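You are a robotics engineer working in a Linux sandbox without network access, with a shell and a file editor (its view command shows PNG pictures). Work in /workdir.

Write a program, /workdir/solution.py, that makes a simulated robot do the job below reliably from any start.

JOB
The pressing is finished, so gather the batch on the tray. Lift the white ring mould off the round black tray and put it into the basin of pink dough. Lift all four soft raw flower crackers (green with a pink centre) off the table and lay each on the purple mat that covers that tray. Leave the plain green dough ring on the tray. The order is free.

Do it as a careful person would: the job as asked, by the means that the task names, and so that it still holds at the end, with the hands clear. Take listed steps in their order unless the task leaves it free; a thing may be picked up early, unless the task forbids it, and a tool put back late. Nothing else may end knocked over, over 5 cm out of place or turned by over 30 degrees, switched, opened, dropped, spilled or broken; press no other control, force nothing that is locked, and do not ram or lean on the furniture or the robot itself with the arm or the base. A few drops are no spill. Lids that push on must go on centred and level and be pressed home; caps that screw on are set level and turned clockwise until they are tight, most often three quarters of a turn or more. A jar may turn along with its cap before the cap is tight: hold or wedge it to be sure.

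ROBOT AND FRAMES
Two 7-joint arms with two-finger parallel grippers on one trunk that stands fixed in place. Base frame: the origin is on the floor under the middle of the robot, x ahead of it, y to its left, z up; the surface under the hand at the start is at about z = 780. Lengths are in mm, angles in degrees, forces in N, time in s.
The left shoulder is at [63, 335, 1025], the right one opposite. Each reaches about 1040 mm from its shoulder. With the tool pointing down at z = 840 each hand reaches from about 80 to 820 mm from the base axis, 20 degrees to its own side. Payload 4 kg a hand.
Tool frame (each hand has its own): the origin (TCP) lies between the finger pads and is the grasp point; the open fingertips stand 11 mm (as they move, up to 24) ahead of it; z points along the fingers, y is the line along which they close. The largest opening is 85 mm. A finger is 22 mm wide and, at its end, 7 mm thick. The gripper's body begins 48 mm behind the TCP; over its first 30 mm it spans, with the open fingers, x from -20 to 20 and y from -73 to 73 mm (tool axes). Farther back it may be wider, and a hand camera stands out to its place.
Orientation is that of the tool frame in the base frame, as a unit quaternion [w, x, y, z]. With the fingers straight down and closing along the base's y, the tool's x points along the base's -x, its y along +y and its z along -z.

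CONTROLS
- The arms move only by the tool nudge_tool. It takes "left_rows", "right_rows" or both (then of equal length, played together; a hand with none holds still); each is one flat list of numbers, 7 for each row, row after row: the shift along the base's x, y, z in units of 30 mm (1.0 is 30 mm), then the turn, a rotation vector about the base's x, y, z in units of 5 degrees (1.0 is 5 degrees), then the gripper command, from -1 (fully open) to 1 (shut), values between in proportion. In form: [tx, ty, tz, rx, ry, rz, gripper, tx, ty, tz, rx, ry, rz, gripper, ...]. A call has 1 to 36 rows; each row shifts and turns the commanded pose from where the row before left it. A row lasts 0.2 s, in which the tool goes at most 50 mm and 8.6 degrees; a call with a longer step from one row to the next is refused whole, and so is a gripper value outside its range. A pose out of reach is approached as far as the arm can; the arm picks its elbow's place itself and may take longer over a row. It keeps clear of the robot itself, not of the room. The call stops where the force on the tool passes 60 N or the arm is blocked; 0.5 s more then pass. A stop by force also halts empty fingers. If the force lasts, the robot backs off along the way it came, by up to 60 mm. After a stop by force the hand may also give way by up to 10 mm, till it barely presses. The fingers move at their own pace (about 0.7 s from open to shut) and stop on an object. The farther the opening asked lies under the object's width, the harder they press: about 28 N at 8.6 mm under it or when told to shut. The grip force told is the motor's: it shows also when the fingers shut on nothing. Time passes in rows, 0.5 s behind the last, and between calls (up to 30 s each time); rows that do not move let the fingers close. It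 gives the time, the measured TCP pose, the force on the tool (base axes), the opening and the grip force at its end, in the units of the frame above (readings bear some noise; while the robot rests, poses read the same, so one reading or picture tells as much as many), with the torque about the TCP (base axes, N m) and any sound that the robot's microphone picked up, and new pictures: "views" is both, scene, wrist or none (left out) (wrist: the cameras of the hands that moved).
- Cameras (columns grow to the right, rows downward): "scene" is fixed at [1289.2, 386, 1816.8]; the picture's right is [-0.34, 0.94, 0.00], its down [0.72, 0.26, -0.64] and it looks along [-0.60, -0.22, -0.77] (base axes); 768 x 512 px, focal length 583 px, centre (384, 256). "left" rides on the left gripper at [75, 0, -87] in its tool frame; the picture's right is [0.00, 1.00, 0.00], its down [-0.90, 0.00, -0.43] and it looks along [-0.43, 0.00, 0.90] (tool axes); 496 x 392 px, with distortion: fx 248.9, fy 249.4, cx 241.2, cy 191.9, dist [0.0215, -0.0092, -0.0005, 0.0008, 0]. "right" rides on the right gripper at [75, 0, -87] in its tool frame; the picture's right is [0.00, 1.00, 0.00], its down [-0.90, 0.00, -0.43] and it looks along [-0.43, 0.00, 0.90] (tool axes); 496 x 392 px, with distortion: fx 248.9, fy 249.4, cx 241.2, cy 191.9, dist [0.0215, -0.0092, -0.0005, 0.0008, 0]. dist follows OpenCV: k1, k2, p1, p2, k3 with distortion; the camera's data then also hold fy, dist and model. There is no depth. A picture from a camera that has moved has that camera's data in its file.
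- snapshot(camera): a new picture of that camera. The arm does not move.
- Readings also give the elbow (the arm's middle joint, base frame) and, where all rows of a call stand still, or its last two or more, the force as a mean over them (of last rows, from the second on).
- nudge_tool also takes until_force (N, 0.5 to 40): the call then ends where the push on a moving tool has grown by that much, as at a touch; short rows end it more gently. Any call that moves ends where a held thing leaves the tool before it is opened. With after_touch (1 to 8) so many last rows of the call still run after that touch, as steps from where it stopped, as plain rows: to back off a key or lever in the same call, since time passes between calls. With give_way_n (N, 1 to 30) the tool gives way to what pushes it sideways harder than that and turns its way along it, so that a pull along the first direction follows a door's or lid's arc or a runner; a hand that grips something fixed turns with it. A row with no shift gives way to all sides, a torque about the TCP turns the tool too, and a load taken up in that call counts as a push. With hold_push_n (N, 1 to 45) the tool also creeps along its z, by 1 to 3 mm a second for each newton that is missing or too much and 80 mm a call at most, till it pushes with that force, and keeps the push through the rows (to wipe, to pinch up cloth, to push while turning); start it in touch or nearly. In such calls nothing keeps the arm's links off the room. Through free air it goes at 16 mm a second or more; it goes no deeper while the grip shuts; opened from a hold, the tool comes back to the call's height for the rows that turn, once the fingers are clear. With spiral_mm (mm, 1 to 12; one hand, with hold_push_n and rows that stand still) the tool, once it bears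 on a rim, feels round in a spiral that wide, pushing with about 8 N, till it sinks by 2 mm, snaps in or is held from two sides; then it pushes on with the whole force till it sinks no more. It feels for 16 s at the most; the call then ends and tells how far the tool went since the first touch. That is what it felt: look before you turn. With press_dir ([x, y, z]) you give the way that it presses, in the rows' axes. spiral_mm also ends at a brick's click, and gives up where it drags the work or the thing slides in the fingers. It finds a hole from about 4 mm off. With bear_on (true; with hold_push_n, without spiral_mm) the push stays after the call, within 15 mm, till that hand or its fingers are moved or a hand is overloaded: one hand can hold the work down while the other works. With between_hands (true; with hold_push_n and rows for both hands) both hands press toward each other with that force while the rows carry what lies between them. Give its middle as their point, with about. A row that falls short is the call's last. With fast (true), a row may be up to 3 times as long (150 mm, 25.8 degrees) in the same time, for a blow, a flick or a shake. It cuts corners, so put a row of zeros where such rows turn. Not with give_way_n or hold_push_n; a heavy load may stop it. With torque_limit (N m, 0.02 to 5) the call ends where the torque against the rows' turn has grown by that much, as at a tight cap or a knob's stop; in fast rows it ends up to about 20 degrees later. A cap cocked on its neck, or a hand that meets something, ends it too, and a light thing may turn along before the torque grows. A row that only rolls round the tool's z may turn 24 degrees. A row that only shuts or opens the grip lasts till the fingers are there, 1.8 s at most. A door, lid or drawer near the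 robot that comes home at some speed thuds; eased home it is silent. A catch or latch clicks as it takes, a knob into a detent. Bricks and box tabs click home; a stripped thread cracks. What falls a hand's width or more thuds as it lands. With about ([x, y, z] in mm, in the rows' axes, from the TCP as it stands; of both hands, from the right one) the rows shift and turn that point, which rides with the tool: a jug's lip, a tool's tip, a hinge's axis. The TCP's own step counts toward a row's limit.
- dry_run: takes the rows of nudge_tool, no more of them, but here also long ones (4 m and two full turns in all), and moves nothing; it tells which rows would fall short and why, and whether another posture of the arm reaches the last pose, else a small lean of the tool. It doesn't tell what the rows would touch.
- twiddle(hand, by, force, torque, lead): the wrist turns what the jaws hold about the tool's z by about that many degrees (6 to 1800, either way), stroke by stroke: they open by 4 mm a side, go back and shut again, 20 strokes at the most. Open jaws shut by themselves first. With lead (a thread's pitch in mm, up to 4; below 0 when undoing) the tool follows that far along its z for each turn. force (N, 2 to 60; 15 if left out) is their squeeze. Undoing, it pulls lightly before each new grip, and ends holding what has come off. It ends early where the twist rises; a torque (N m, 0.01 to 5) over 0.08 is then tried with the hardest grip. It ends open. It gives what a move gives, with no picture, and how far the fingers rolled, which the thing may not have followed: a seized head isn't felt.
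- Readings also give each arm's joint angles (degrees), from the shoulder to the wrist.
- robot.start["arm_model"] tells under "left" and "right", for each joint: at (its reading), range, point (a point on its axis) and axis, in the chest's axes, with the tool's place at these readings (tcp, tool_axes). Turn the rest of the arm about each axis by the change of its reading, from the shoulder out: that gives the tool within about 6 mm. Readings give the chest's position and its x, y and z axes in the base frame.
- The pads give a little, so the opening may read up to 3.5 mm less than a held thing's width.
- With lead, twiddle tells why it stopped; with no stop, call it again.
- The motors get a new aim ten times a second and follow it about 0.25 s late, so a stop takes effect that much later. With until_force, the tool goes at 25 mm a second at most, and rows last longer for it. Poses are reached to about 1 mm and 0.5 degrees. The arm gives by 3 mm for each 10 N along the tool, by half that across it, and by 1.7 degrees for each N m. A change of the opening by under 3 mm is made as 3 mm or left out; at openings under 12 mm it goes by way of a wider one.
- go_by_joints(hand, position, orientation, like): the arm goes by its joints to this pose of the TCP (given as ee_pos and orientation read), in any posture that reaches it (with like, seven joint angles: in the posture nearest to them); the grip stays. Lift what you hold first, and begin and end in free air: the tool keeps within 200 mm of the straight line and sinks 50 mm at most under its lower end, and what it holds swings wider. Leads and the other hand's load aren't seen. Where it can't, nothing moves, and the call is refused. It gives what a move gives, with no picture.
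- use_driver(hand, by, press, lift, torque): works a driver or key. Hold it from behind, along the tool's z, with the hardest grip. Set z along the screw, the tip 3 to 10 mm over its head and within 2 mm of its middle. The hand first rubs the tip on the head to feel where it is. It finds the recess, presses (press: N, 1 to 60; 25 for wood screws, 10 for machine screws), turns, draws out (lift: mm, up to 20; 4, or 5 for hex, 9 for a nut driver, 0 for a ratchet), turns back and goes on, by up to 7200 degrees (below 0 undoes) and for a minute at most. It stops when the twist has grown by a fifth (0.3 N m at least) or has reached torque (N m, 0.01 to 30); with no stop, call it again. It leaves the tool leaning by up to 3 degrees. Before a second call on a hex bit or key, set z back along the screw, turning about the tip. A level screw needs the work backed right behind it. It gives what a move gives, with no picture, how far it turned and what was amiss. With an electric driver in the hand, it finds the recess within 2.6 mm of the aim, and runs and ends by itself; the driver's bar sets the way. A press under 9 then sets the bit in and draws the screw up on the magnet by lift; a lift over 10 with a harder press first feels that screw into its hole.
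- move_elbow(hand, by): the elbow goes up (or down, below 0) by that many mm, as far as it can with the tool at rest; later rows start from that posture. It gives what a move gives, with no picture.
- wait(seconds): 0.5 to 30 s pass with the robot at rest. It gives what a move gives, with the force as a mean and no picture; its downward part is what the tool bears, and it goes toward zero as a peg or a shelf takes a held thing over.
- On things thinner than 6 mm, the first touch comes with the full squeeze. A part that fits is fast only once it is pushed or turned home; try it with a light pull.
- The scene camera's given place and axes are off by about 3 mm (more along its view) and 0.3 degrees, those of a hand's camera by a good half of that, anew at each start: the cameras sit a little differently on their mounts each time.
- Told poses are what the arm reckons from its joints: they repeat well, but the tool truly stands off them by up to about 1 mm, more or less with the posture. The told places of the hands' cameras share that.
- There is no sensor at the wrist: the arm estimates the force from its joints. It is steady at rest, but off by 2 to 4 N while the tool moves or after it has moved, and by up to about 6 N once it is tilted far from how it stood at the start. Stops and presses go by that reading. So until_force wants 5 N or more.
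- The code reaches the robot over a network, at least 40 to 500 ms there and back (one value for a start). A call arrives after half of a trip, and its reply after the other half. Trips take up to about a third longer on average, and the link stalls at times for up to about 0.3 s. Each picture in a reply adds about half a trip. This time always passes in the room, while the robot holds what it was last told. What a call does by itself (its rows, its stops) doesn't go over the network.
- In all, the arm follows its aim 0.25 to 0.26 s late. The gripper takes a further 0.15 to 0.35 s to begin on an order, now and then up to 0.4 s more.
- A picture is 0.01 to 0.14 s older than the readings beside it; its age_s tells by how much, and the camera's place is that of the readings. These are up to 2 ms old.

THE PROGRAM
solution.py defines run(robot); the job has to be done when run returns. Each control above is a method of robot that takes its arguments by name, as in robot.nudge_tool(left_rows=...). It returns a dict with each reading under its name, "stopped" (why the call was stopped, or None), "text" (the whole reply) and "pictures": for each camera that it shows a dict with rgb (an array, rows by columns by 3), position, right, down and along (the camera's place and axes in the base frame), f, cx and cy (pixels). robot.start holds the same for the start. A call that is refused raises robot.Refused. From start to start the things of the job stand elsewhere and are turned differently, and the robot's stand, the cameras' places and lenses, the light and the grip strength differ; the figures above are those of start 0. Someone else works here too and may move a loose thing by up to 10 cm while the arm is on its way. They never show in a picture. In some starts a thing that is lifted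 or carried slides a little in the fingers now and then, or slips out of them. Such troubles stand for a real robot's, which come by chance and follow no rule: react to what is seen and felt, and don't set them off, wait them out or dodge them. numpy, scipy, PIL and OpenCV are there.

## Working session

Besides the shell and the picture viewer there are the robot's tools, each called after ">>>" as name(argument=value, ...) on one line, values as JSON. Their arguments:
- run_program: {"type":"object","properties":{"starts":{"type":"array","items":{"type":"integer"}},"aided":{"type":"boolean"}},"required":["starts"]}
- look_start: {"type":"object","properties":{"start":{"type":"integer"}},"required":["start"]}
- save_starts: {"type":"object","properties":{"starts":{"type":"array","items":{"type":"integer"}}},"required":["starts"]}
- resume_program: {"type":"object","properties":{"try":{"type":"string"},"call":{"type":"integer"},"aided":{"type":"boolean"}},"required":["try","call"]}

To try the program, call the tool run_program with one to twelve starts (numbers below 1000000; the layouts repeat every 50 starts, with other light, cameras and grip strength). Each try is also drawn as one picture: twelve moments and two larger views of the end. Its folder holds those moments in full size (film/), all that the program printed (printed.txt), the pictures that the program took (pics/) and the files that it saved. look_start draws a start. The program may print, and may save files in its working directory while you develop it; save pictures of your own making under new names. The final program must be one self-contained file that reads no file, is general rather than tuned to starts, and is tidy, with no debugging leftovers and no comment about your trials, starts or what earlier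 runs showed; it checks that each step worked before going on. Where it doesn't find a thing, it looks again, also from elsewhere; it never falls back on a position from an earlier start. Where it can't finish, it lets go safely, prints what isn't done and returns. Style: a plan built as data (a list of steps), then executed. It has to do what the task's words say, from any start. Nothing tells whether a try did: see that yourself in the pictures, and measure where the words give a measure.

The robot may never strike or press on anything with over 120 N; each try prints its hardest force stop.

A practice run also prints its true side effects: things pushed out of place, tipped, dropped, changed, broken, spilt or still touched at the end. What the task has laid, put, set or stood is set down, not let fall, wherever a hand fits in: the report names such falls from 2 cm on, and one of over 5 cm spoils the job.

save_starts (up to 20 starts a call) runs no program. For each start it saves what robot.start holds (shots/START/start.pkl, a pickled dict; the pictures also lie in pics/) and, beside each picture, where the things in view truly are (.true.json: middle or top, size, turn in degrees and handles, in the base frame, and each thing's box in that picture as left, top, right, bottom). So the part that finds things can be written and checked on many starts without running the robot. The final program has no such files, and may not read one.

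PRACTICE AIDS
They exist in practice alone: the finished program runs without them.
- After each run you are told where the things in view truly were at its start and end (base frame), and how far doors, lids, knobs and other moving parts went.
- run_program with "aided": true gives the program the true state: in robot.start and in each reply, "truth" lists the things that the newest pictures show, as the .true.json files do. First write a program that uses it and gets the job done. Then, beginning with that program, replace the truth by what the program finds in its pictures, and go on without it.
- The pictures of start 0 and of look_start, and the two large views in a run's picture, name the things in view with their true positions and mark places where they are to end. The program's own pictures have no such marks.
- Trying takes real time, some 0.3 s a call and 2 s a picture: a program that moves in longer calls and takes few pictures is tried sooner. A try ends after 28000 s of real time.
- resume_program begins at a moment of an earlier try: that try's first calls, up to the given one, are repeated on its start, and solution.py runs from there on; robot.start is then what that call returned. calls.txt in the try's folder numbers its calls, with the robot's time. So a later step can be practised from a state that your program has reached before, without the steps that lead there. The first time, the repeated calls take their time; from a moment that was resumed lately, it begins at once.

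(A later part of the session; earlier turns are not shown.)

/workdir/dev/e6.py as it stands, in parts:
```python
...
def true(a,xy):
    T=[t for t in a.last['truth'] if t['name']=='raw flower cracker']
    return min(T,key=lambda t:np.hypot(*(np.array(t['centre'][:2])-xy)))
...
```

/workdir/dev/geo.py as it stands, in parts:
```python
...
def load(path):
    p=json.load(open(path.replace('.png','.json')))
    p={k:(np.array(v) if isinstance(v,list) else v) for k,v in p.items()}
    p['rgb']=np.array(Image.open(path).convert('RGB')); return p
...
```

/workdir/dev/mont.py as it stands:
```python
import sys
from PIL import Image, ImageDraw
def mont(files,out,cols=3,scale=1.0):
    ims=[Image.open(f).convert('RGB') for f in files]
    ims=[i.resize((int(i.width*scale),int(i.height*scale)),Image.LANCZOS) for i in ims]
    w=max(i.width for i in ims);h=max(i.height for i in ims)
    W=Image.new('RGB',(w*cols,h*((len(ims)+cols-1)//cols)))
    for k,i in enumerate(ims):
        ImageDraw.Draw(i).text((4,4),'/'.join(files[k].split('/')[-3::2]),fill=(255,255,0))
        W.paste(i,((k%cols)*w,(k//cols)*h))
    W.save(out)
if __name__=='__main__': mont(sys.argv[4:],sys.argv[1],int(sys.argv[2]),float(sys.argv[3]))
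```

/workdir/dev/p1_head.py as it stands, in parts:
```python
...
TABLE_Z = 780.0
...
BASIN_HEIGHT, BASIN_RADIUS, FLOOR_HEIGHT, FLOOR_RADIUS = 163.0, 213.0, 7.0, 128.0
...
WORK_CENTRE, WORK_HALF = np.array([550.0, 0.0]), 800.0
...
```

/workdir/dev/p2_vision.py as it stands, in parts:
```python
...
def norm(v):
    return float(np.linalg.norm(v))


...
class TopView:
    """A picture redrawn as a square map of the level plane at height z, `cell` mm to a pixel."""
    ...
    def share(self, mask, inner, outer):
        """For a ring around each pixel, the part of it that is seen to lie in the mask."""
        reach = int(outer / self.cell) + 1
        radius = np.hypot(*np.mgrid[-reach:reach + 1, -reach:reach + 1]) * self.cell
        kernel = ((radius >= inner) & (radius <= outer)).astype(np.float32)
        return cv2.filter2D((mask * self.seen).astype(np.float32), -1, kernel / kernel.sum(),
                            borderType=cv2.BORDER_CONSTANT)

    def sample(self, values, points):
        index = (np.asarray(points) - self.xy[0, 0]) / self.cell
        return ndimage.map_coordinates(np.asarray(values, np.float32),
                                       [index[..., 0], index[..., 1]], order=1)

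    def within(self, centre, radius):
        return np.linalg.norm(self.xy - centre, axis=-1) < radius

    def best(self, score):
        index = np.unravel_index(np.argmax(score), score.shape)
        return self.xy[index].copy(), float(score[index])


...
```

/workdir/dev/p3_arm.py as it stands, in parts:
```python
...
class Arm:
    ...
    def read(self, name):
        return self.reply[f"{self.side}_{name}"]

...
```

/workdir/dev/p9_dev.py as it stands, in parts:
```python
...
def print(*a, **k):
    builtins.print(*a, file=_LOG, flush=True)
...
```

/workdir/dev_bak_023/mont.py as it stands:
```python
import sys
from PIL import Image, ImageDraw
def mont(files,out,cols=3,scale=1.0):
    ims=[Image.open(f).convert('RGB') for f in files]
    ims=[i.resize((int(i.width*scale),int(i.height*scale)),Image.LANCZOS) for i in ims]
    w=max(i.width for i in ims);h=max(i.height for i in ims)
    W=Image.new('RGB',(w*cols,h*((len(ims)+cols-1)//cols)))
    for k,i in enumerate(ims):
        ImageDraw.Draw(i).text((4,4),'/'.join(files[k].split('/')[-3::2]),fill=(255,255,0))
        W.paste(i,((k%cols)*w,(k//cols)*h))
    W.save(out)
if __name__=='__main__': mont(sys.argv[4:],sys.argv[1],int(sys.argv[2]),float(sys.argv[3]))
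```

View /workdir/v/a.png

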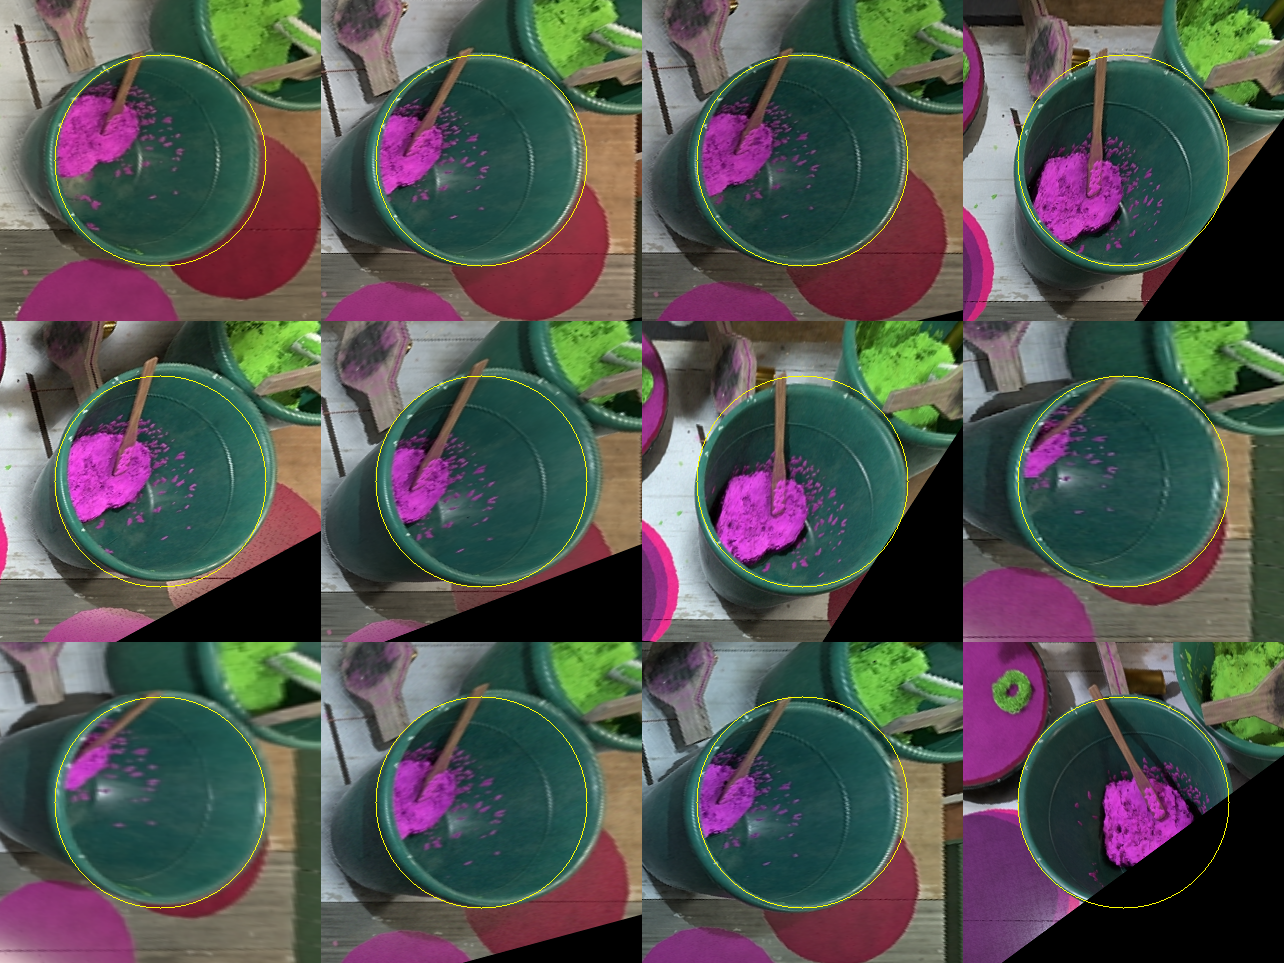

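```bash
cd /workdir; grep -h "^  over" runs/02[3-9]_*/log.txt | cut -c1-70 | head -40
cat > dev/t_bas2.py <<'E'
import sys,json,pickle,time,os
exec(open('dev/p1_head.py').read()+open('dev/p2_vision.py').read())
np.set_printoptions(precision=0,suppress=True)
from multiprocessing import Pool
def one(s):
    d=pickle.load(open(f'shots/{s}/start.pkl','rb')); P=d['pictures']
    T=[t for c in P for t in json.load(open(f'shots/{s}/pics/000_{c}.true.json'))['things']]
    B=np.array([t for t in T if t['name']=='pink dough basin'][0]['centre'][:2])
    out=[]
    for c in ('scene','left','right'):
        view = TopView(P[c], WORK_CENTRE, WORK_HALF, TABLE_Z + BASIN_HEIGHT, 4)
        a,b=view.share(view.teal, BASIN_RADIUS - 16, BASIN_RADIUS - 2),view.share(view.teal, BASIN_RADIUS + 2, BASIN_RADIUS + 16)
        seen = view.share(view.seen, BASIN_RADIUS - 16, BASIN_RADIUS + 16)
        dough = view.share(view.pink * 1.0 - view.green, 0, BASIN_RADIUS - 10)
        sc=(a-b) / np.maximum(seen, 0.6) * (dough > 0.03)
        centre, score = view.best(sc)
        _,other=view.best(sc*~view.within(B,120))
        out.append((s,c,round(norm(centre-B)),round(score,2),round(other,2),round(float(view.sample(dough,B[None])[0]),3),round(float(view.sample(seen,B[None])[0]),2)))
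    return out
if __name__=='__main__':
    S=sorted(int(x) for x in os.listdir('shots'))
    with Pool(2) as p: R=sum(p.map(one,S),[])
    sc=[r for r in R if r[1]=='scene']
    print('low score',sorted(sc,key=lambda r:r[3])[:8])
    print('err',sorted(sc,key=lambda r:-r[2])[:5])
    print('other',sorted(R,key=lambda r:-r[4])[:8])
    print('dough',sorted(sc,key=lambda r:r[5])[:8])
    print('hand',sorted([r for r in R if r[1]!='scene'],key=lambda r:-r[3])[:30])
E
python3 dev/t_bas2.py
```

```text
  over     t 89 12.00 [690. 504.] [690. 504.] | mould [682.0, 496.0, 1
  over     t 97 12.00 [738. 504.] [738. 504.] | mould [734.0, 497.0, 9
  over     t 94 12.00 [730. 436.] [730. 432.] | mould [733.0, 450.0, 9
  over     t 101 12.00 [734. 448.] [734. 448.] | mould [730.0, 446.0, 
  over     t 90 12.00 [690. 504.] [690. 504.] | mould [682.0, 499.0, 1
  over     t 48 12.00 [730. 444.] [730. 444.] | mould [732.0, 446.0, 9
  over     t 49 12.00 [738. 504.] [738. 504.] | mould [733.0, 497.0, 9
  over     t 42 12.00 [730. 436.] [730. 432.] | mould [738.0, 446.0, 9
  over     t 44 12.00 [734. 448.] [734. 448.] | mould [728.0, 447.0, 9
  over     t 39 12.00 [690. 504.] [690. 504.] | mould [681.0, 496.0, 9
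  over     t 40 20.00 [782. 448.] [782. 448.]
  over     t 39 12.00 [734. 452.] [734. 452.]
  over     t 51 20.00 [786. 492.] [786. 492.]
  over     t 37 20.00 [778. 500.] [778. 500.]
  over     t 40 12.00 [682. 512.] [682. 512.]
  over     t 82 20.00 [782. 440.] [782. 440.]
  over     t 42 12.00 [734. 492.] [738. 492.]
  over     t 37 20.00 [778. 500.] [778. 500.] | mould [785.0, 498.0, 9
low score [(106, 'scene', 17, 0.44, 0.15, 0.143, 1.0), (209, 'scene', 13, 0.46, 0.15, 0.056, 1.0), (267, 'scene', 9, 0.47, 0.2, 0.128, 1.0), (211, 'scene', 6, 0.51, 0.14, 0.115, 1.0), (158, 'scene', 18, 0.52, 0.14, 0.056, 1.0), (252, 'scene', 4, 0.52, 0.11, 0.109, 1.0), (214, 'scene', 14, 0.53, 0.14, 0.094, 1.0), (167, 'scene', 22, 0.54, 0.15, 0.103, 1.0)]
err [(167, 'scene', 22, 0.54, 0.15, 0.103, 1.0), (256, 'scene', 21, 0.78, 0.11, 0.175, 1.0), (6, 'scene', 20, 0.67, 0.12, 0.135, 1.0), (158, 'scene', 18, 0.52, 0.14, 0.056, 1.0), (106, 'scene', 17, 0.44, 0.15, 0.143, 1.0)]
other [(162, 'left', 127, 0.35, 0.35, 0.063, 0.51), (217, 'left', 109, 0.38, 0.33, 0.062, 0.5), (17, 'left', 145, 0.32, 0.32, 0.054, 0.49), (118, 'left', 181, 0.32, 0.32, 0.046, 0.5), (157, 'left', 146, 0.32, 0.32, 0.052, 0.48), (253, 'left', 173, 0.31, 0.31, 0.061, 0.56), (117, 'left', 132, 0.3, 0.3, 0.073, 0.54), (212, 'left', 173, 0.3, 0.3, 0.049, 0.5)]
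dough [(158, 'scene', 18, 0.52, 0.14, 0.056, 1.0), (209, 'scene', 13, 0.46, 0.15, 0.056, 1.0), (214, 'scene', 14, 0.53, 0.14, 0.094, 1.0), (167, 'scene', 22, 0.54, 0.15, 0.103, 1.0), (252, 'scene', 4, 0.52, 0.11, 0.109, 1.0), (211, 'scene', 6, 0.51, 0.14, 0.115, 1.0), (215, 'scene', 15, 0.62, 0.12, 0.126, 1.0), (267, 'scene', 9, 0.47, 0.2, 0.128, 1.0)]
hand [(10, 'left', 10, 0.56, 0.28, 0.063, 0.69), (110, 'left', 11, 0.51, 0.21, 0.031, 0.75), (210, 'left', 10, 0.45, 0.24, 0.064, 0.54), (258, 'left', 4, 0.45, 0.3, 0.069, 0.69), (150, 'left', 12, 0.44, 0.24, 0.041, 0.72), (263, 'left', 14, 0.44, 0.23, 0.054, 0.69), (109, 'left', 12, 0.43, 0.21, 0.039, 0.7), (268, 'left', 11, 0.43, 0.23, 0.064, 0.67), (158, 'left', 13, 0.41, 0.25, 0.066, 0.71), (108, 'left', 10, 0.4, 0.24, 0.066, 0.69), (201, 'left', 13, 0.4, 0.26, 0.04, 0.59), (217, 'left', 109, 0.38, 0.33, 0.062, 0.5), (119, 'left', 9, 0.37, 0.23, 0.067, 0.68), (168, 'left', 10, 0.37, 0.23, 0.059, 0.62), (4, 'left', 84, 0.36, 0.16, 0.04, 0.43), (151, 'left', 8, 0.36, 0.23, 0.051, 0.66), (8, 'left', 10, 0.35, 0.25, 0.048, 0.63), (101, 'left', 9, 0.35, 0.24, 0.065, 0.65), (162, 'left', 127, 0.35, 0.35, 0.063, 0.51), (0, 'left', 15, 0.33, 0.21, 0.05, 0.58), (154, 'left', 100, 0.33, 0.27, 0.059, 0.45), (17, 'left', 145, 0.32, 0.32, 0.054, 0.49), (118, 'left', 181, 0.32, 0.32, 0.046, 0.5), (157, 'left', 146, 0.32, 0.32, 0.052, 0.48), (253, 'left', 173, 0.31, 0.31, 0.061, 0.56), (117, 'left', 132, 0.3, 0.3, 0.073, 0.54), (159, 'left', 8, 0.3, 0.26, 0.062, 0.59), (212, 'left', 173, 0.3, 0.3, 0.049, 0.5), (265, 'left', 180, 0.3, 0.3, 0.058, 0.52), (1, 'left', 7, 0.29, 0.24, 0.06, 0.54)]
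```

```bash
cd /workdir; ls runs/029_start103/pics | grep png | tr '\n' ' '; grep -n "" runs/029_start103/log.txt | sed -n 12,75p | cut -c1-190
```

```text
000_left.png 000_right.png 000_scene.png 005_scene.png 006_left.png 007_scene.png 009_left.png 011_left.png 014_left.png 015_left.png 020_left.png 023_scene.png 031_left.png 033_scene.png 035_right.png 037_right.png 039_right.png 044_right.png 046_right.png 047_right.png 050_right.png 053_right.png 055_right.png 056_right.png 057_right.png 060_right.png 062_right.png 065_right.png 067_right.png 072_right.png 074_right.png 075_right.png 078_right.png 081_right.png 083_right.png 084_right.png 085_right.png 087_right.png 090_right.png 092_right.png 094_right.png 099_right.png 100_right.png 102_right.png 104_right.png 107_right.png 109_right.png 110_right.png 111_right.png 113_right.png 12:  touch    t 44 798.17 [-1.1, -2.8, 2.4] 4.40 | mould [847.0, 545.0, 799.0]
13:  basin    t 52  [786. 500.] spot [62. 46.] in True | mould [848.0, 545.0, 793.0]
14:  felt     t 65 1 779.59 True -0.20 92.78 260.00 [-10.0, 42.4, -27.6, 103.5, 24.8, 43.9, 49.6]
15:  level    t 67  ; w 85.2 gf 0.3 Fz 4.3 tipz 779.9 | z 785 top 792 rel 5.1 d -6 10 r 318
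16:  jaws     t 69 1.00 0.92 0.99 ; w 56.8 gf 2.9 Fz 2.9 tipz 779.9 | z 785 top 794 rel 5.1 d -6 3 r 315
17:  jaws     t 71 1.00 0.94 0.98 ; w 56.0 gf 0.7 Fz -2.8 tipz 860.7 | z 863 top 871 rel 2.3 d -6 3 r 316
18:  jaws     t 74 0.98 0.99 0.98 ; w 56.0 gf 0.2 Fz 0.2 tipz 859.9 | z 857 top 868 rel -2.9 d -6 3 r 88
19:  down     t 76  ; w 56.0 gf 0.9 Fz 2.2 tipz 838.4 | z 841 top 848 rel 2.6 d -6 3 r 88
20:  open     t 78  ; w 84.8 gf 0.1 Fz 0.6 tipz 837.7 | z 841 top 848 rel 3.3 d -6 3 r 88
21:  strip    t 78 -1.00 40.00 ; w 84.8 gf 0.1 Fz 0.6 tipz 837.7 | z 841 top 848 rel 3.3 d -6 3 r 88
22:  pressed  t 84  ; w 40.8 gf 0.3 Fz 4.1 tipz 845.4 | z 841 top 847 rel -4.4 d -6 26 r 88
23:  drawn    t 87  ; w 85.5 gf 0.3 Fz 5.1 tipz 854.1 | z 840 top 847 rel -14.1 d -6 47 r 87
24:  raised   t 90 [1.2 2.1] ; w 85.2 gf 0.1 Fz -2.0 tipz 883.4 | z 841 top 847 rel -42.4 d -6 48 r 87
25:  tray     t 92  [450.  60.] laid 1 on [[-82.0, 40.0], [-4.0, 122.0]] | err [1. 2.]
26:  felt     t 104 1 779.79 True 1.90 91.62 270.00 [-8.8, 31.3, -23.0, 128.1, 23.2, 28.6, 57.6]
27:  level    t 106  ; w 85.2 gf 0.3 Fz 3.9 tipz 779.8 | z 784 top 793 rel 4.2 d 3 7 r 357
28:  jaws     t 108 1.00 0.99 0.60 ; w 57.6 gf 3.7 Fz 2.7 tipz 779.6 | z 787 top 798 rel 7.4 d 2 6 r 356
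29:  jaws     t 110 1.00 1.00 0.59 ; w 56.8 gf 1.1 Fz -2.5 tipz 861.1 | z 864 top 876 rel 2.9 d -0 5 r 356
30:  jaws     t 114 0.99 1.00 0.92 ; w 56.4 gf 0.7 Fz 0.4 tipz 860.0 | z 855 top 870 rel -5.0 d -0 5 r 88
31:  down     t 116  ; w 56.8 gf 1.6 Fz 1.9 tipz 838.2 | z 844 top 855 rel 5.8 d -1 5 r 88
32:  open     t 118  ; w 84.8 gf 0.1 Fz 2.6 tipz 838.7 | z 846 top 859 rel 7.3 d -3 -2 r 93
33:  strip    t 118 -4.50 38.00 ; w 84.8 gf 0.1 Fz 2.6 tipz 838.7 | z 846 top 859 rel 7.3 d -3 -2 r 93
34:  pressed  t 123  ; w 38.0 gf 2.1 Fz 3.9 tipz 845.2 | z 843 top 851 rel -2.2 d -6 34 r 93
35:  drawn    t 127  ; w 85.5 gf 0.1 Fz 2.8 tipz 853.3 | z 844 top 867 rel -9.3 d -8 51 r 96
36:  raised   t 129 [3.7 1.3] ; w 85.2 gf 0.0 Fz -1.9 tipz 884.4 | z 843 top 866 rel -41.4 d -5 50 r 93
37:  tray     t 132  [450.  60.] laid 3 on [[-82.0, 40.0], [-4.0, 122.0], [86.0, 42.0], [52.0, 98.0]] | err [1. 2.]
38:  felt     t 143 1 779.39 True 1.80 91.32 260.00 [-17.5, 41.6, -13.0, 99.3, 12.3, 44.2, 78.5]
39:  level    t 145  ; w 85.2 gf 0.3 Fz 4.3 tipz 779.6 | z 785 top 793 rel 5.4 d 0 4 r 462
40:  jaws     t 147 1.00 1.00 0.81 ; w 57.2 gf 3.2 Fz 3.0 tipz 779.5 | z 787 top 799 rel 7.5 d -0 2 r 461
41:  jaws     t 149 1.00 1.00 0.77 ; w 56.8 gf 0.8 Fz -2.0 tipz 861.2 | z 868 top 880 rel 6.8 d -0 2 r 461
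42:  jaws     t 152 1.00 0.98 0.77 ; w 56.8 gf 0.9 Fz 0.2 tipz 860.1 | z 867 top 879 rel 6.9 d -0 2 r 89
43:  down     t 154  ; w 56.8 gf 0.7 Fz 0.6 tipz 838.4 | z 845 top 857 rel 6.6 d 0 2 r 90
44:  open     t 157  ; w 85.2 gf 0.1 Fz 3.0 tipz 838.1 | z 841 top 850 rel 2.9 d 0 10 r 91
45:  strip    t 157 9.93 32.57 ; w 85.2 gf 0.1 Fz 3.0 tipz 838.1 | z 841 top 850 rel 2.9 d 0 10 r 91
46:  pressed  t 162  ; w 32.8 gf 0.3 Fz 4.7 tipz 846.5 | z 841 top 847 rel -5.5 d -0 -15 r 92
47:  drawn    t 165  ; w 86.1 gf 1.2 Fz 4.8 tipz 854.2 | z 840 top 847 rel -14.2 d -0 -39 r 92
48:  raised   t 168 [0.8 1.9] ; w 85.2 gf 0.0 Fz -2.0 tipz 884.3 | z 840 top 848 rel -44.3 d -1 -40 r 92
49:  tray     t 171  [450.  60.] laid 4 on [[-82.0, 40.0], [-4.0, 122.0], [86.0, 42.0], [8.0, -94.0], [52.0, 98.0]] | err [1. 2.]
```

```bash
cd /workdir; P=runs/029_start103/pics; python3 dev/mont.py v/a.png 3 1.2 $P/065_right.png $P/067_right.png $P/072_right.png $P/075_right.png $P/078_right.png $P/081_right.png $P/083_right.png $P/085_right.png $P/087_right.png
```

```text
(no output)
```

View /workdir/v/a.png

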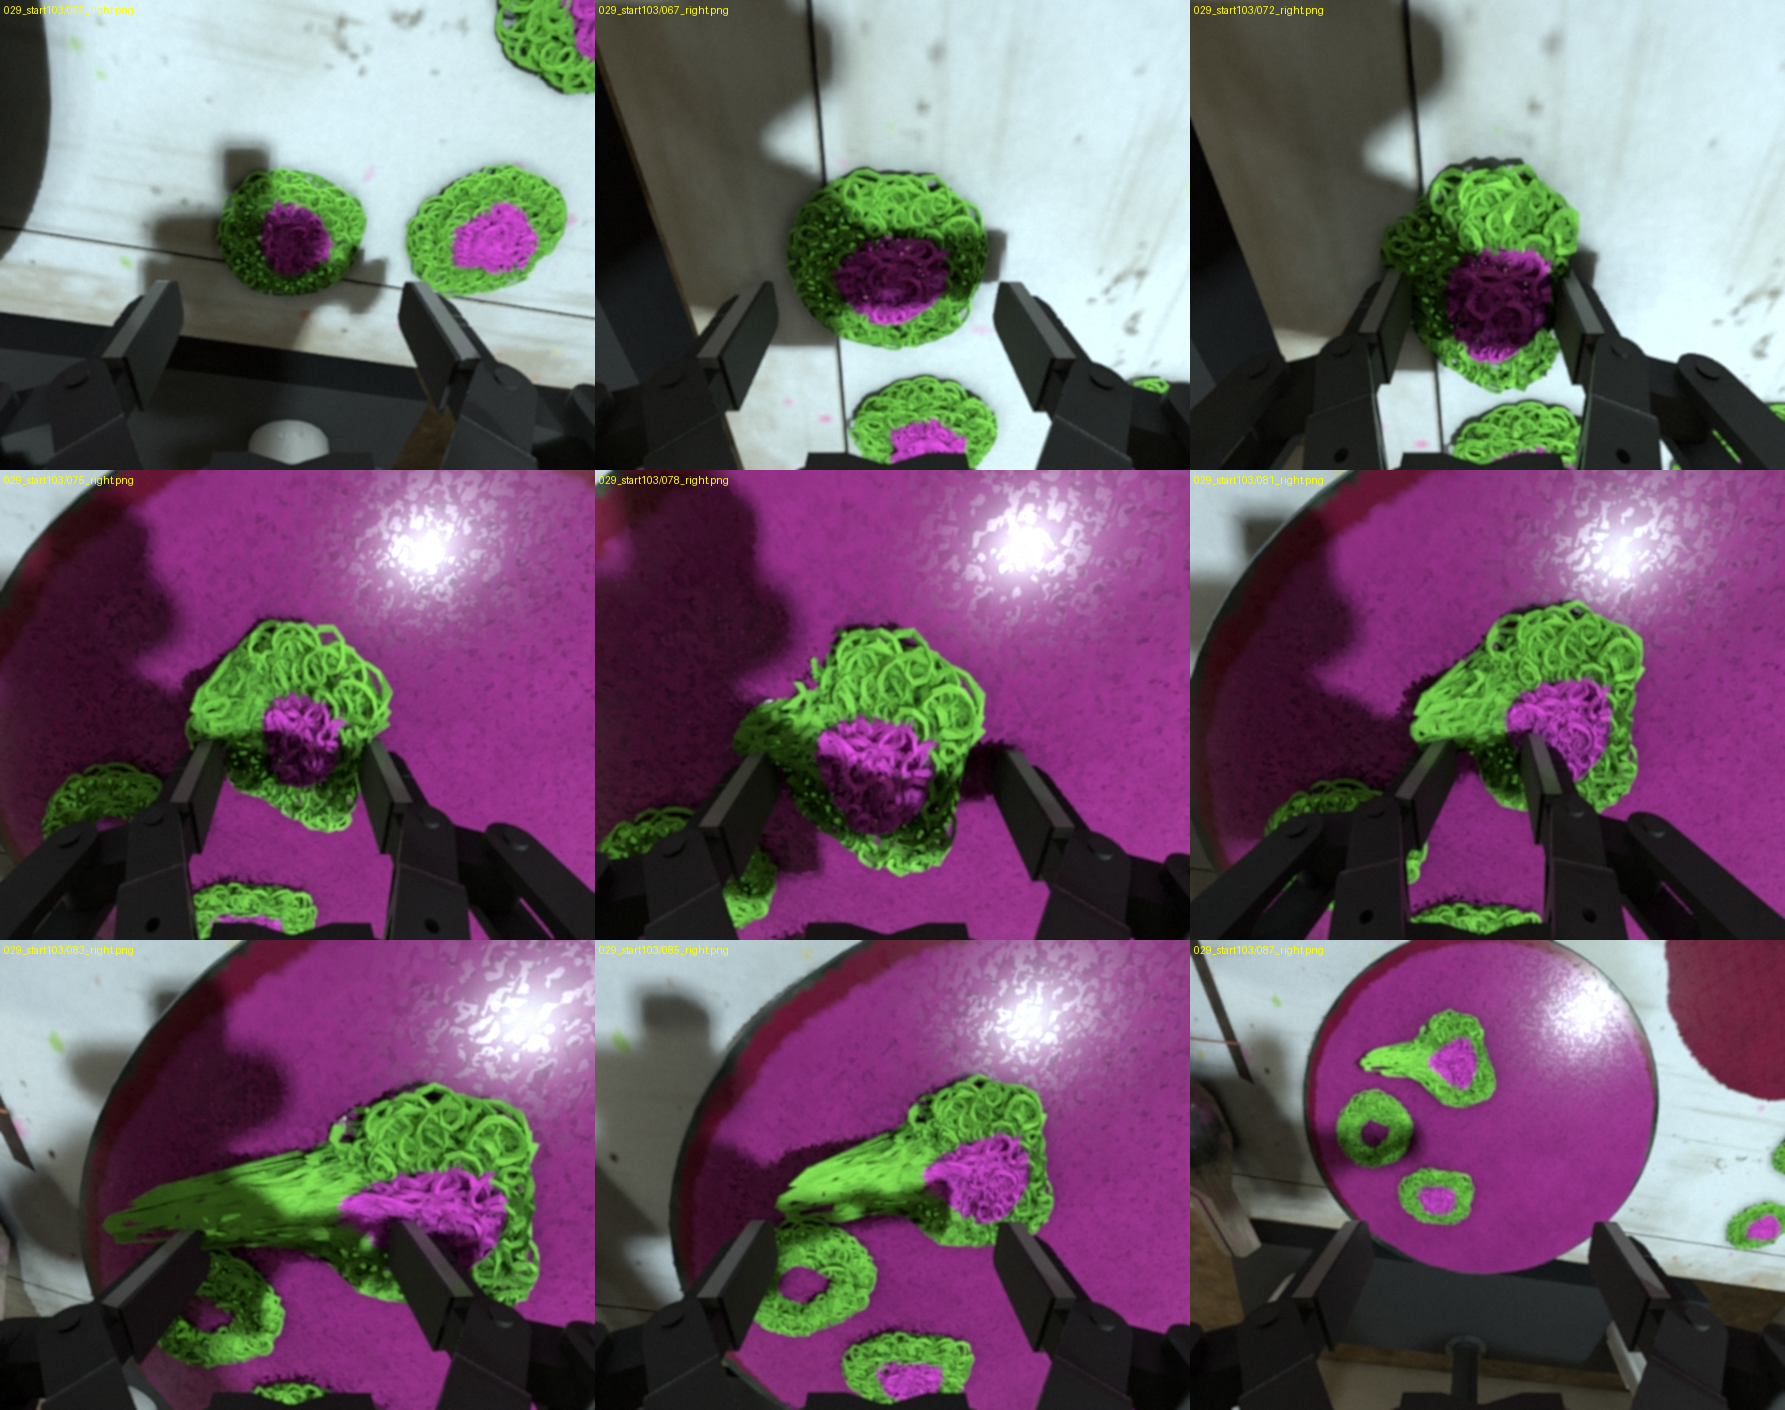

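```bash
cd /workdir; cat dev/t_picks.py; cat dev/t_cling.py; ls runs | tr '\n' ' '; cat runs/029_start103/calls.txt | sed -n 60,90p | cut -c1-140
```

```text
import glob,re,sys,json
import numpy as np
sys.path.insert(0,'dev')
rows=[]
for d in sorted(sum([glob.glob(f'runs/{r}_*') for r in sys.argv[1:]],[])):
    try: L=open(d+'/log.txt').read().splitlines()
    except: continue
    cur=None;n=0
    for l in L:
        w=l.split()
        if 'EMUL' in l: break
        g=lambda k:(float(w[w.index(k)+1]) if k in w else None)
        if l.startswith('  felt'):
            nums=l.split('[')[0].split()
            cur=dict(run=d[5:].replace('_start','/'),n=n,w=float(nums[-2]),yaw=float(nums[-1]),side=int(nums[3]),strips=0,push=False); rows.append(cur)
        elif l.startswith('  tray') and 'laid' in w: n=int(g('laid'))
        elif cur is None: continue
        elif l.startswith('  level'): cur['lev']=g('top'); cur['d']=w[w.index('d')+2] if 'd' in w else None
        elif l.startswith('  jaws') and 'rel' not in cur: cur['rel']=g('rel'); cur['end']=float(w[3])
        elif l.startswith('  open') and 'open' not in cur: cur['open']=g('top')
        elif l.startswith('  strip'): cur['strips']+=1
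        elif l.startswith('  raised'): cur['fin']=g('top')
from collections import defaultdict
G=defaultdict(list)
for r in rows: G[(r['n'],r['yaw'],r['side'])].append(r)
f=lambda x:'-' if x is None else '%.0f'%x
for k in sorted(G):
    print(k,' '.join('%s/%s/%s/%s%s'%(f(r['w']),f(r.get('rel')),f(r.get('open') and r['open']-836),f(r.get('fin') and r['fin']-836),'' if r['strips']==1 else '!%d'%r['strips']) for r in G[k]))
import glob,re,sys
for d in sorted(sum([glob.glob(f'runs/{r}_*') for r in sys.argv[1:]],[])):
    out=[];cur=None
    try: L=open(d+'/log.txt').read().splitlines()
    except: continue
    for l in L:
        w=l.split()
        if l.startswith('  felt'):
            nums=l.split('[')[0].split()
            cur=[float(nums[-2]),int(nums[3]),[]]; out.append(cur)
        elif l.startswith('  strip') and cur: cur[2].append(round(float(w[3])))
    print(d[5:],' '.join('%.0f%s%s'%(a,'+' if s>0 else '-',str(c).replace(' ','')) for a,s,c in out))
002_start1 003_start0 004_start0 005_start0 006_start0 006_start9 007_start9 008_start0 008_start9 009_start0 010_start0 011_start0 011_start1 011_start2 011_start3 012_start3 013_start3 013_start4 014_start3 015_start3 016_start3 016_start4 017_start3 017_start4 017_start5 017_start6 018_start5 019_start5 020_start10 020_start105 020_start5 020_start55 020_start7 020_start8 021_start10 021_start11 021_start12 021_start13 021_start14 021_start55 021_start7 021_start8 022_start4 022_start54 023_start15 023_start16 023_start17 023_start18 023_start19 023_start4 024_start15 024_start17 024_start18 024_start19 024_start4 025_start15 025_start17 025_start18 025_start19 025_start4 025_start6 026_start15 026_start17 026_start18 026_start19 026_start4 027_start100 027_start101 027_start102 027_start103 027_start104 027_start106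 027_start109 027_start116 029_start103 60 113.5 s nudge_tool
61 115.8 s nudge_tool
62 118.1 s nudge_tool
63 123.4 s nudge_tool
64 123.5 s snapshot
65 126.6 s nudge_tool
66 126.6 s snapshot
67 127.9 s nudge_tool
68 129.3 s nudge_tool
69 129.4 s dry_run
70 131.6 s nudge_tool
71 131.7 s dry_run
72 134.7 s nudge_tool
73 135.1 s dry_run
74 137.1 s nudge_tool
75 137.2 s dry_run
76 140.2 s nudge_tool
77 141.0 s nudge_tool
78 142.7 s nudge_tool
79 144.9 s nudge_tool
80 147.1 s nudge_tool
81 149.3 s nudge_tool
82 152.2 s nudge_tool
83 154.4 s nudge_tool
84 156.6 s nudge_tool
85 162.0 s nudge_tool
86 162.1 s snapshot
87 165.1 s nudge_tool
88 165.2 s snapshot
89 166.5 s nudge_tool
90 168.0 s nudge_tool
```

```bash
cd /workdir; cat > dev/t_hook.py <<'E'
import glob,re,sys
import numpy as np
for d in sorted(sum([glob.glob(f'runs/{r}_*') for r in sys.argv[1:]],[])):
    out=[];cur=None
    try: L=open(d+'/log.txt').read().splitlines()
    except: continue
    for l in L:
        w=l.split()
        if l.startswith('  felt'):
            nums=l.split('[')[0].split()
            cur=dict(w=float(nums[-2]),yaw=float(nums[-1]),side=int(nums[3]),st=[],j=None,top=None); out.append(cur)
        elif cur is None: continue
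        elif l.startswith('  jaws') and cur['j'] is None: cur['j']=(float(w[4]),float(w[5]))
        elif l.startswith('  strip'): cur['st'].append(round(float(w[3])))
        elif l.startswith('  raised') and 'top' in w: cur['top']=float(w[w.index('top')+1])-836
    print(d[5:].replace('_start','/').ljust(8),' | '.join('%.0f y%.0f%s %s %s %s'%(c['w'],c['yaw'],'+' if c['side']>0 else '-','%.0f,%.0f'%(c['j'][0]*100,c['j'][1]*100) if c['j'] else '',str(c['st']).replace(' ',''),'' if c['top'] is None else 't%.0f'%c['top']) for c in out))
E
python3 dev/t_hook.py 020 021 022 023 024 027 029; cat dev/p8_exp.py; sed -n 45,60p runs/029_start103/calls.txt
```

```text
020/10   
020/105  
020/5    
020/55   
020/7    
020/8    
021/10   88 y260+ 94,96 [8] t11 | 88 y270+ 100,97 [-2] t12 | 88 y260+ 99,85 [-7] t12 | 88 y130+ 93,55 [-11,45] t13
021/11   88 y260+ 97,95 [-1] t11 | 87 y260+ 100,87 [1] t12 | 87 y120+ 92,77 [-11] t12 | 87 y270+ 100,59 [-5] t-44 | 85 y120+ 99,89 [9] t13
021/12   90 y130+ 100,86 [10] t11 | 87 y260+ 100,97 [-8] t12 | 88 y130+ 84,76 [-12] t12 | 88 y270+ 100,80 [-5] t11
021/13   89 y260+ 96,95 [-9] t11 | 88 y260+ 100,82 [8] t12 | 89 y130+ 81,78 [-12] t12 | 89 y100- 96,93 [10] t11
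021/14   88 y260+ 98,96 [0] t11 | 87 y260+ 99,87 [-1] t12 | 87 y130+ 88,71 [-12] t12 | 88 y270+ 100,93 [-9] t12
021/55   91 y260+ 85,93 [-2] t11 | 91 y270+ 100,92 [-1] t12 | 89 y260+ 99,95 [-8,45] t12 | 90 y130+ 65,85 [-15] t12
021/7    90 y260+ 94,94 [-1] t11 | 88 y260+ 99,96 [-1] t12 | 89 y270+ 100,96 [-9] t11 | 90 y130+ 65,84 [-13] t12
021/8    87 y260+ 94,91 [-1] t11 | 86 y260+ 100,92 [10] t12 | 87 y130+ 75,77 [6] t12 | 87 y270+ 100,87 [-5] t11
022/4    
022/54   
023/15   
023/16   88 y260+ 95,95 [-1] t11 | 88 y250+ 100,100 []  | 88 y130+ 83,79 [-12] t12 | 88 y270+ 100,95 []  | 87 y150+ 100,94 [-2] t14 | 85 y110+ 98,77 [-7] t13
023/17   
023/18   
023/19   
023/4    85 y260+ 97,90 []  | 77 y260+ 93,92 [7] t11 | 84 y250+ 100,100 []  | 80 y130+ 98,100 [] 
024/15   91 y270+ 87,96 [8] t11 | 89 y250+ 86,100 []  | 79 y270+ 88,80 [10] t12 | 90 y130+ 71,80 []  | 90 y100- 96,100 [-7,1,-15] t12 | 85 y140+ 81,100 [3] t12
024/17   87 y260+ 94,90 []  | 77 y250+ 29,100 [10] t-45 | 86 y260+ 100,94 [0] t12 | 87 y130+ 95,68 []  | 96 y270- 91,54 [4,8] t-45 | 86 y270+ 100,94 [-9] t12 | 84 y280-  []  | 84 y280-  []  | 104 y120- 86,100 [4] t11 | 94 y260+ 0,0 []  | 81 y280+ 48,0 []  | 90 y220+  [] 
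024/18   88 y130+ 100,97 []  | 86 y260+ 100,99 [7] t13 | 86 y140+ 84,90 []  | 86 y270+ 100,84 []  | 91 y140+ 100,95 [-7] t17 | 74 y130+  []  | 88 y190+  [] 
024/19   87 y260+ 95,98 []  | 85 y260+ 100,94 [2] t12 | 87 y130+ 88,68 []  | 86 y270+ 100,92 [-9] t12 | 76 y260+ 86,96 [-1] t11
024/4    86 y130+ 85,74 []  | 84 y260+ 99,86 [0] t12 | 85 y130+ 100,96 []  | 82 y250+ 95,99 [10,8] t50 | 76 y100+  []  | 92 y250+ 100,88 [-10] t12 | 76 y100+ 85,74 []  | 70 y190+ 100,99 [-11] t12
027/100  87 y260+ 92,92 [-1]  | 85 y270+ 100,93 [-5]  | 84 y260+ 97,100 [0]  | 86 y130+ 93,63 [-12] 
027/101  84 y260+ 99,95 [8]  | 82 y260+ 99,98 [-6]  | 84 y130+ 88,77 [-12]  | 84 y270+ 100,83 [-8] 
027/102  88 y260+ 91,87 [-11]  | 87 y270+ 100,83 [-16]  | 87 y260+ 100,99 [-9]  | 87 y130+ 82,85 [-5] 
027/103  93 y130+ 100,82 [11]  | 91 y270+ 100,98 [7,-1,2,-14,5]  | 91 y260+ 100,81 [10,-15,13]  | 92 y130+ 75,72 [-12]  | 101 y140+ 97,51 [4] 
027/104  88 y260+ 95,97 [1]  | 86 y260+ 100,91 [10]  | 82 y130+ 100,97 [4]  | 86 y240+ 100,87 [10,-46] 
027/106  
027/109  87 y260+ 93,93 [6]  | 88 y270+ 100,96 [-5]  | 86 y100+ 90,61 [-11]  | 87 y120+ 77,89 [-10] 
027/116  89 y260+ 93,95 [-1]  | 89 y260+ 100,93 [-1,44]  | 88 y270+ 100,95 [-2]  | 88 y130+ 71,86 [-6] 
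029/103  93 y260+ 92,99 [-1] t11 | 92 y270+ 99,60 [-4] t30 | 91 y260+ 100,81 [10] t12


def run(robot):
    job = Job(robot); arm = job.right
    job.rest_arms()
    seed = int(abs(robot.start["left_ee_pos"][0]) * 10); rng = np.random.default_rng(seed)
    def near(xy):
        T = [t for t in arm.reply["truth"] if t["name"] == "raw flower cracker"]
        return min(T, key=lambda t: norm(np.array(t["centre"][:2]) - xy))
    arm.look_over(np.array([380.0, -350.0]), yaw=180)
    P = [np.array(t["centre"][:2]) for t in arm.reply["truth"] if t["name"] == "raw flower cracker"]
    P.sort(key=lambda p: -p[0])
    for rep in range(2):
      for i in range(4):
        for method in ("lean", "back") if (i + rep) % 2 else ("back", "lean"):
            xy = P[i]
            out = rng.uniform(-15, 15)
            if method == "lean":
                behind = Pose(*(xy - heading(out) * 65), TABLE_Z + 14, out + 180, lean=22.0, opening=30.0)
            else:
                s = rng.choice([-1, 1])
                behind = Pose(*(xy - heading(out) * 62), TABLE_Z + 12, out + 180 + s * 80, roll=-22.0 * s, opening=0.0)
            try:
                arm.go(arm.pose.but(z=TABLE_Z + 70), behind.but(z=TABLE_Z + 70), behind, step=30)
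                arm.feel_down(16)
                low = arm.pose.but(z=arm.pose.z + 0.8)
                end = low.but(low.xy + heading(out) * 26)
                arm.go(low, end, step=6); t1 = near(xy); f = arm.read("wrist_force")
                arm.go(end.but(end.xy - 15 * heading(out)), step=6); t2 = near(xy)
                arm.go(arm.pose.but(z=TABLE_Z + 30), step=6, look=True); t3 = near(xy)
                P[i] = np.array(t3["centre"][:2])
                print(method, i, "z %.1f" % low.z, "pushed %.0f" % ((np.array(t1["centre"][:2]) - xy) @ heading(out)), "gap %.0f" % ((np.array(t1["centre"][:2]) - end.xy) @ heading(out)), f, t1["top_z"], "came back %.0f" % norm(np.subtract(t2["centre"], t1["centre"])), "top", t3["top_z"])
            except Trouble as e:
                print(method, e)
45 88.1 s nudge_tool
46 89.5 s nudge_tool
47 89.6 s dry_run
48 92.4 s nudge_tool
49 92.6 s dry_run
50 95.5 s nudge_tool
51 95.9 s dry_run
52 97.9 s nudge_tool
53 98.0 s dry_run
54 101.2 s nudge_tool
55 102.0 s nudge_tool
56 103.6 s nudge_tool
57 105.8 s nudge_tool
58 107.9 s nudge_tool
59 110.1 s nudge_tool
60 113.5 s nudge_tool
```

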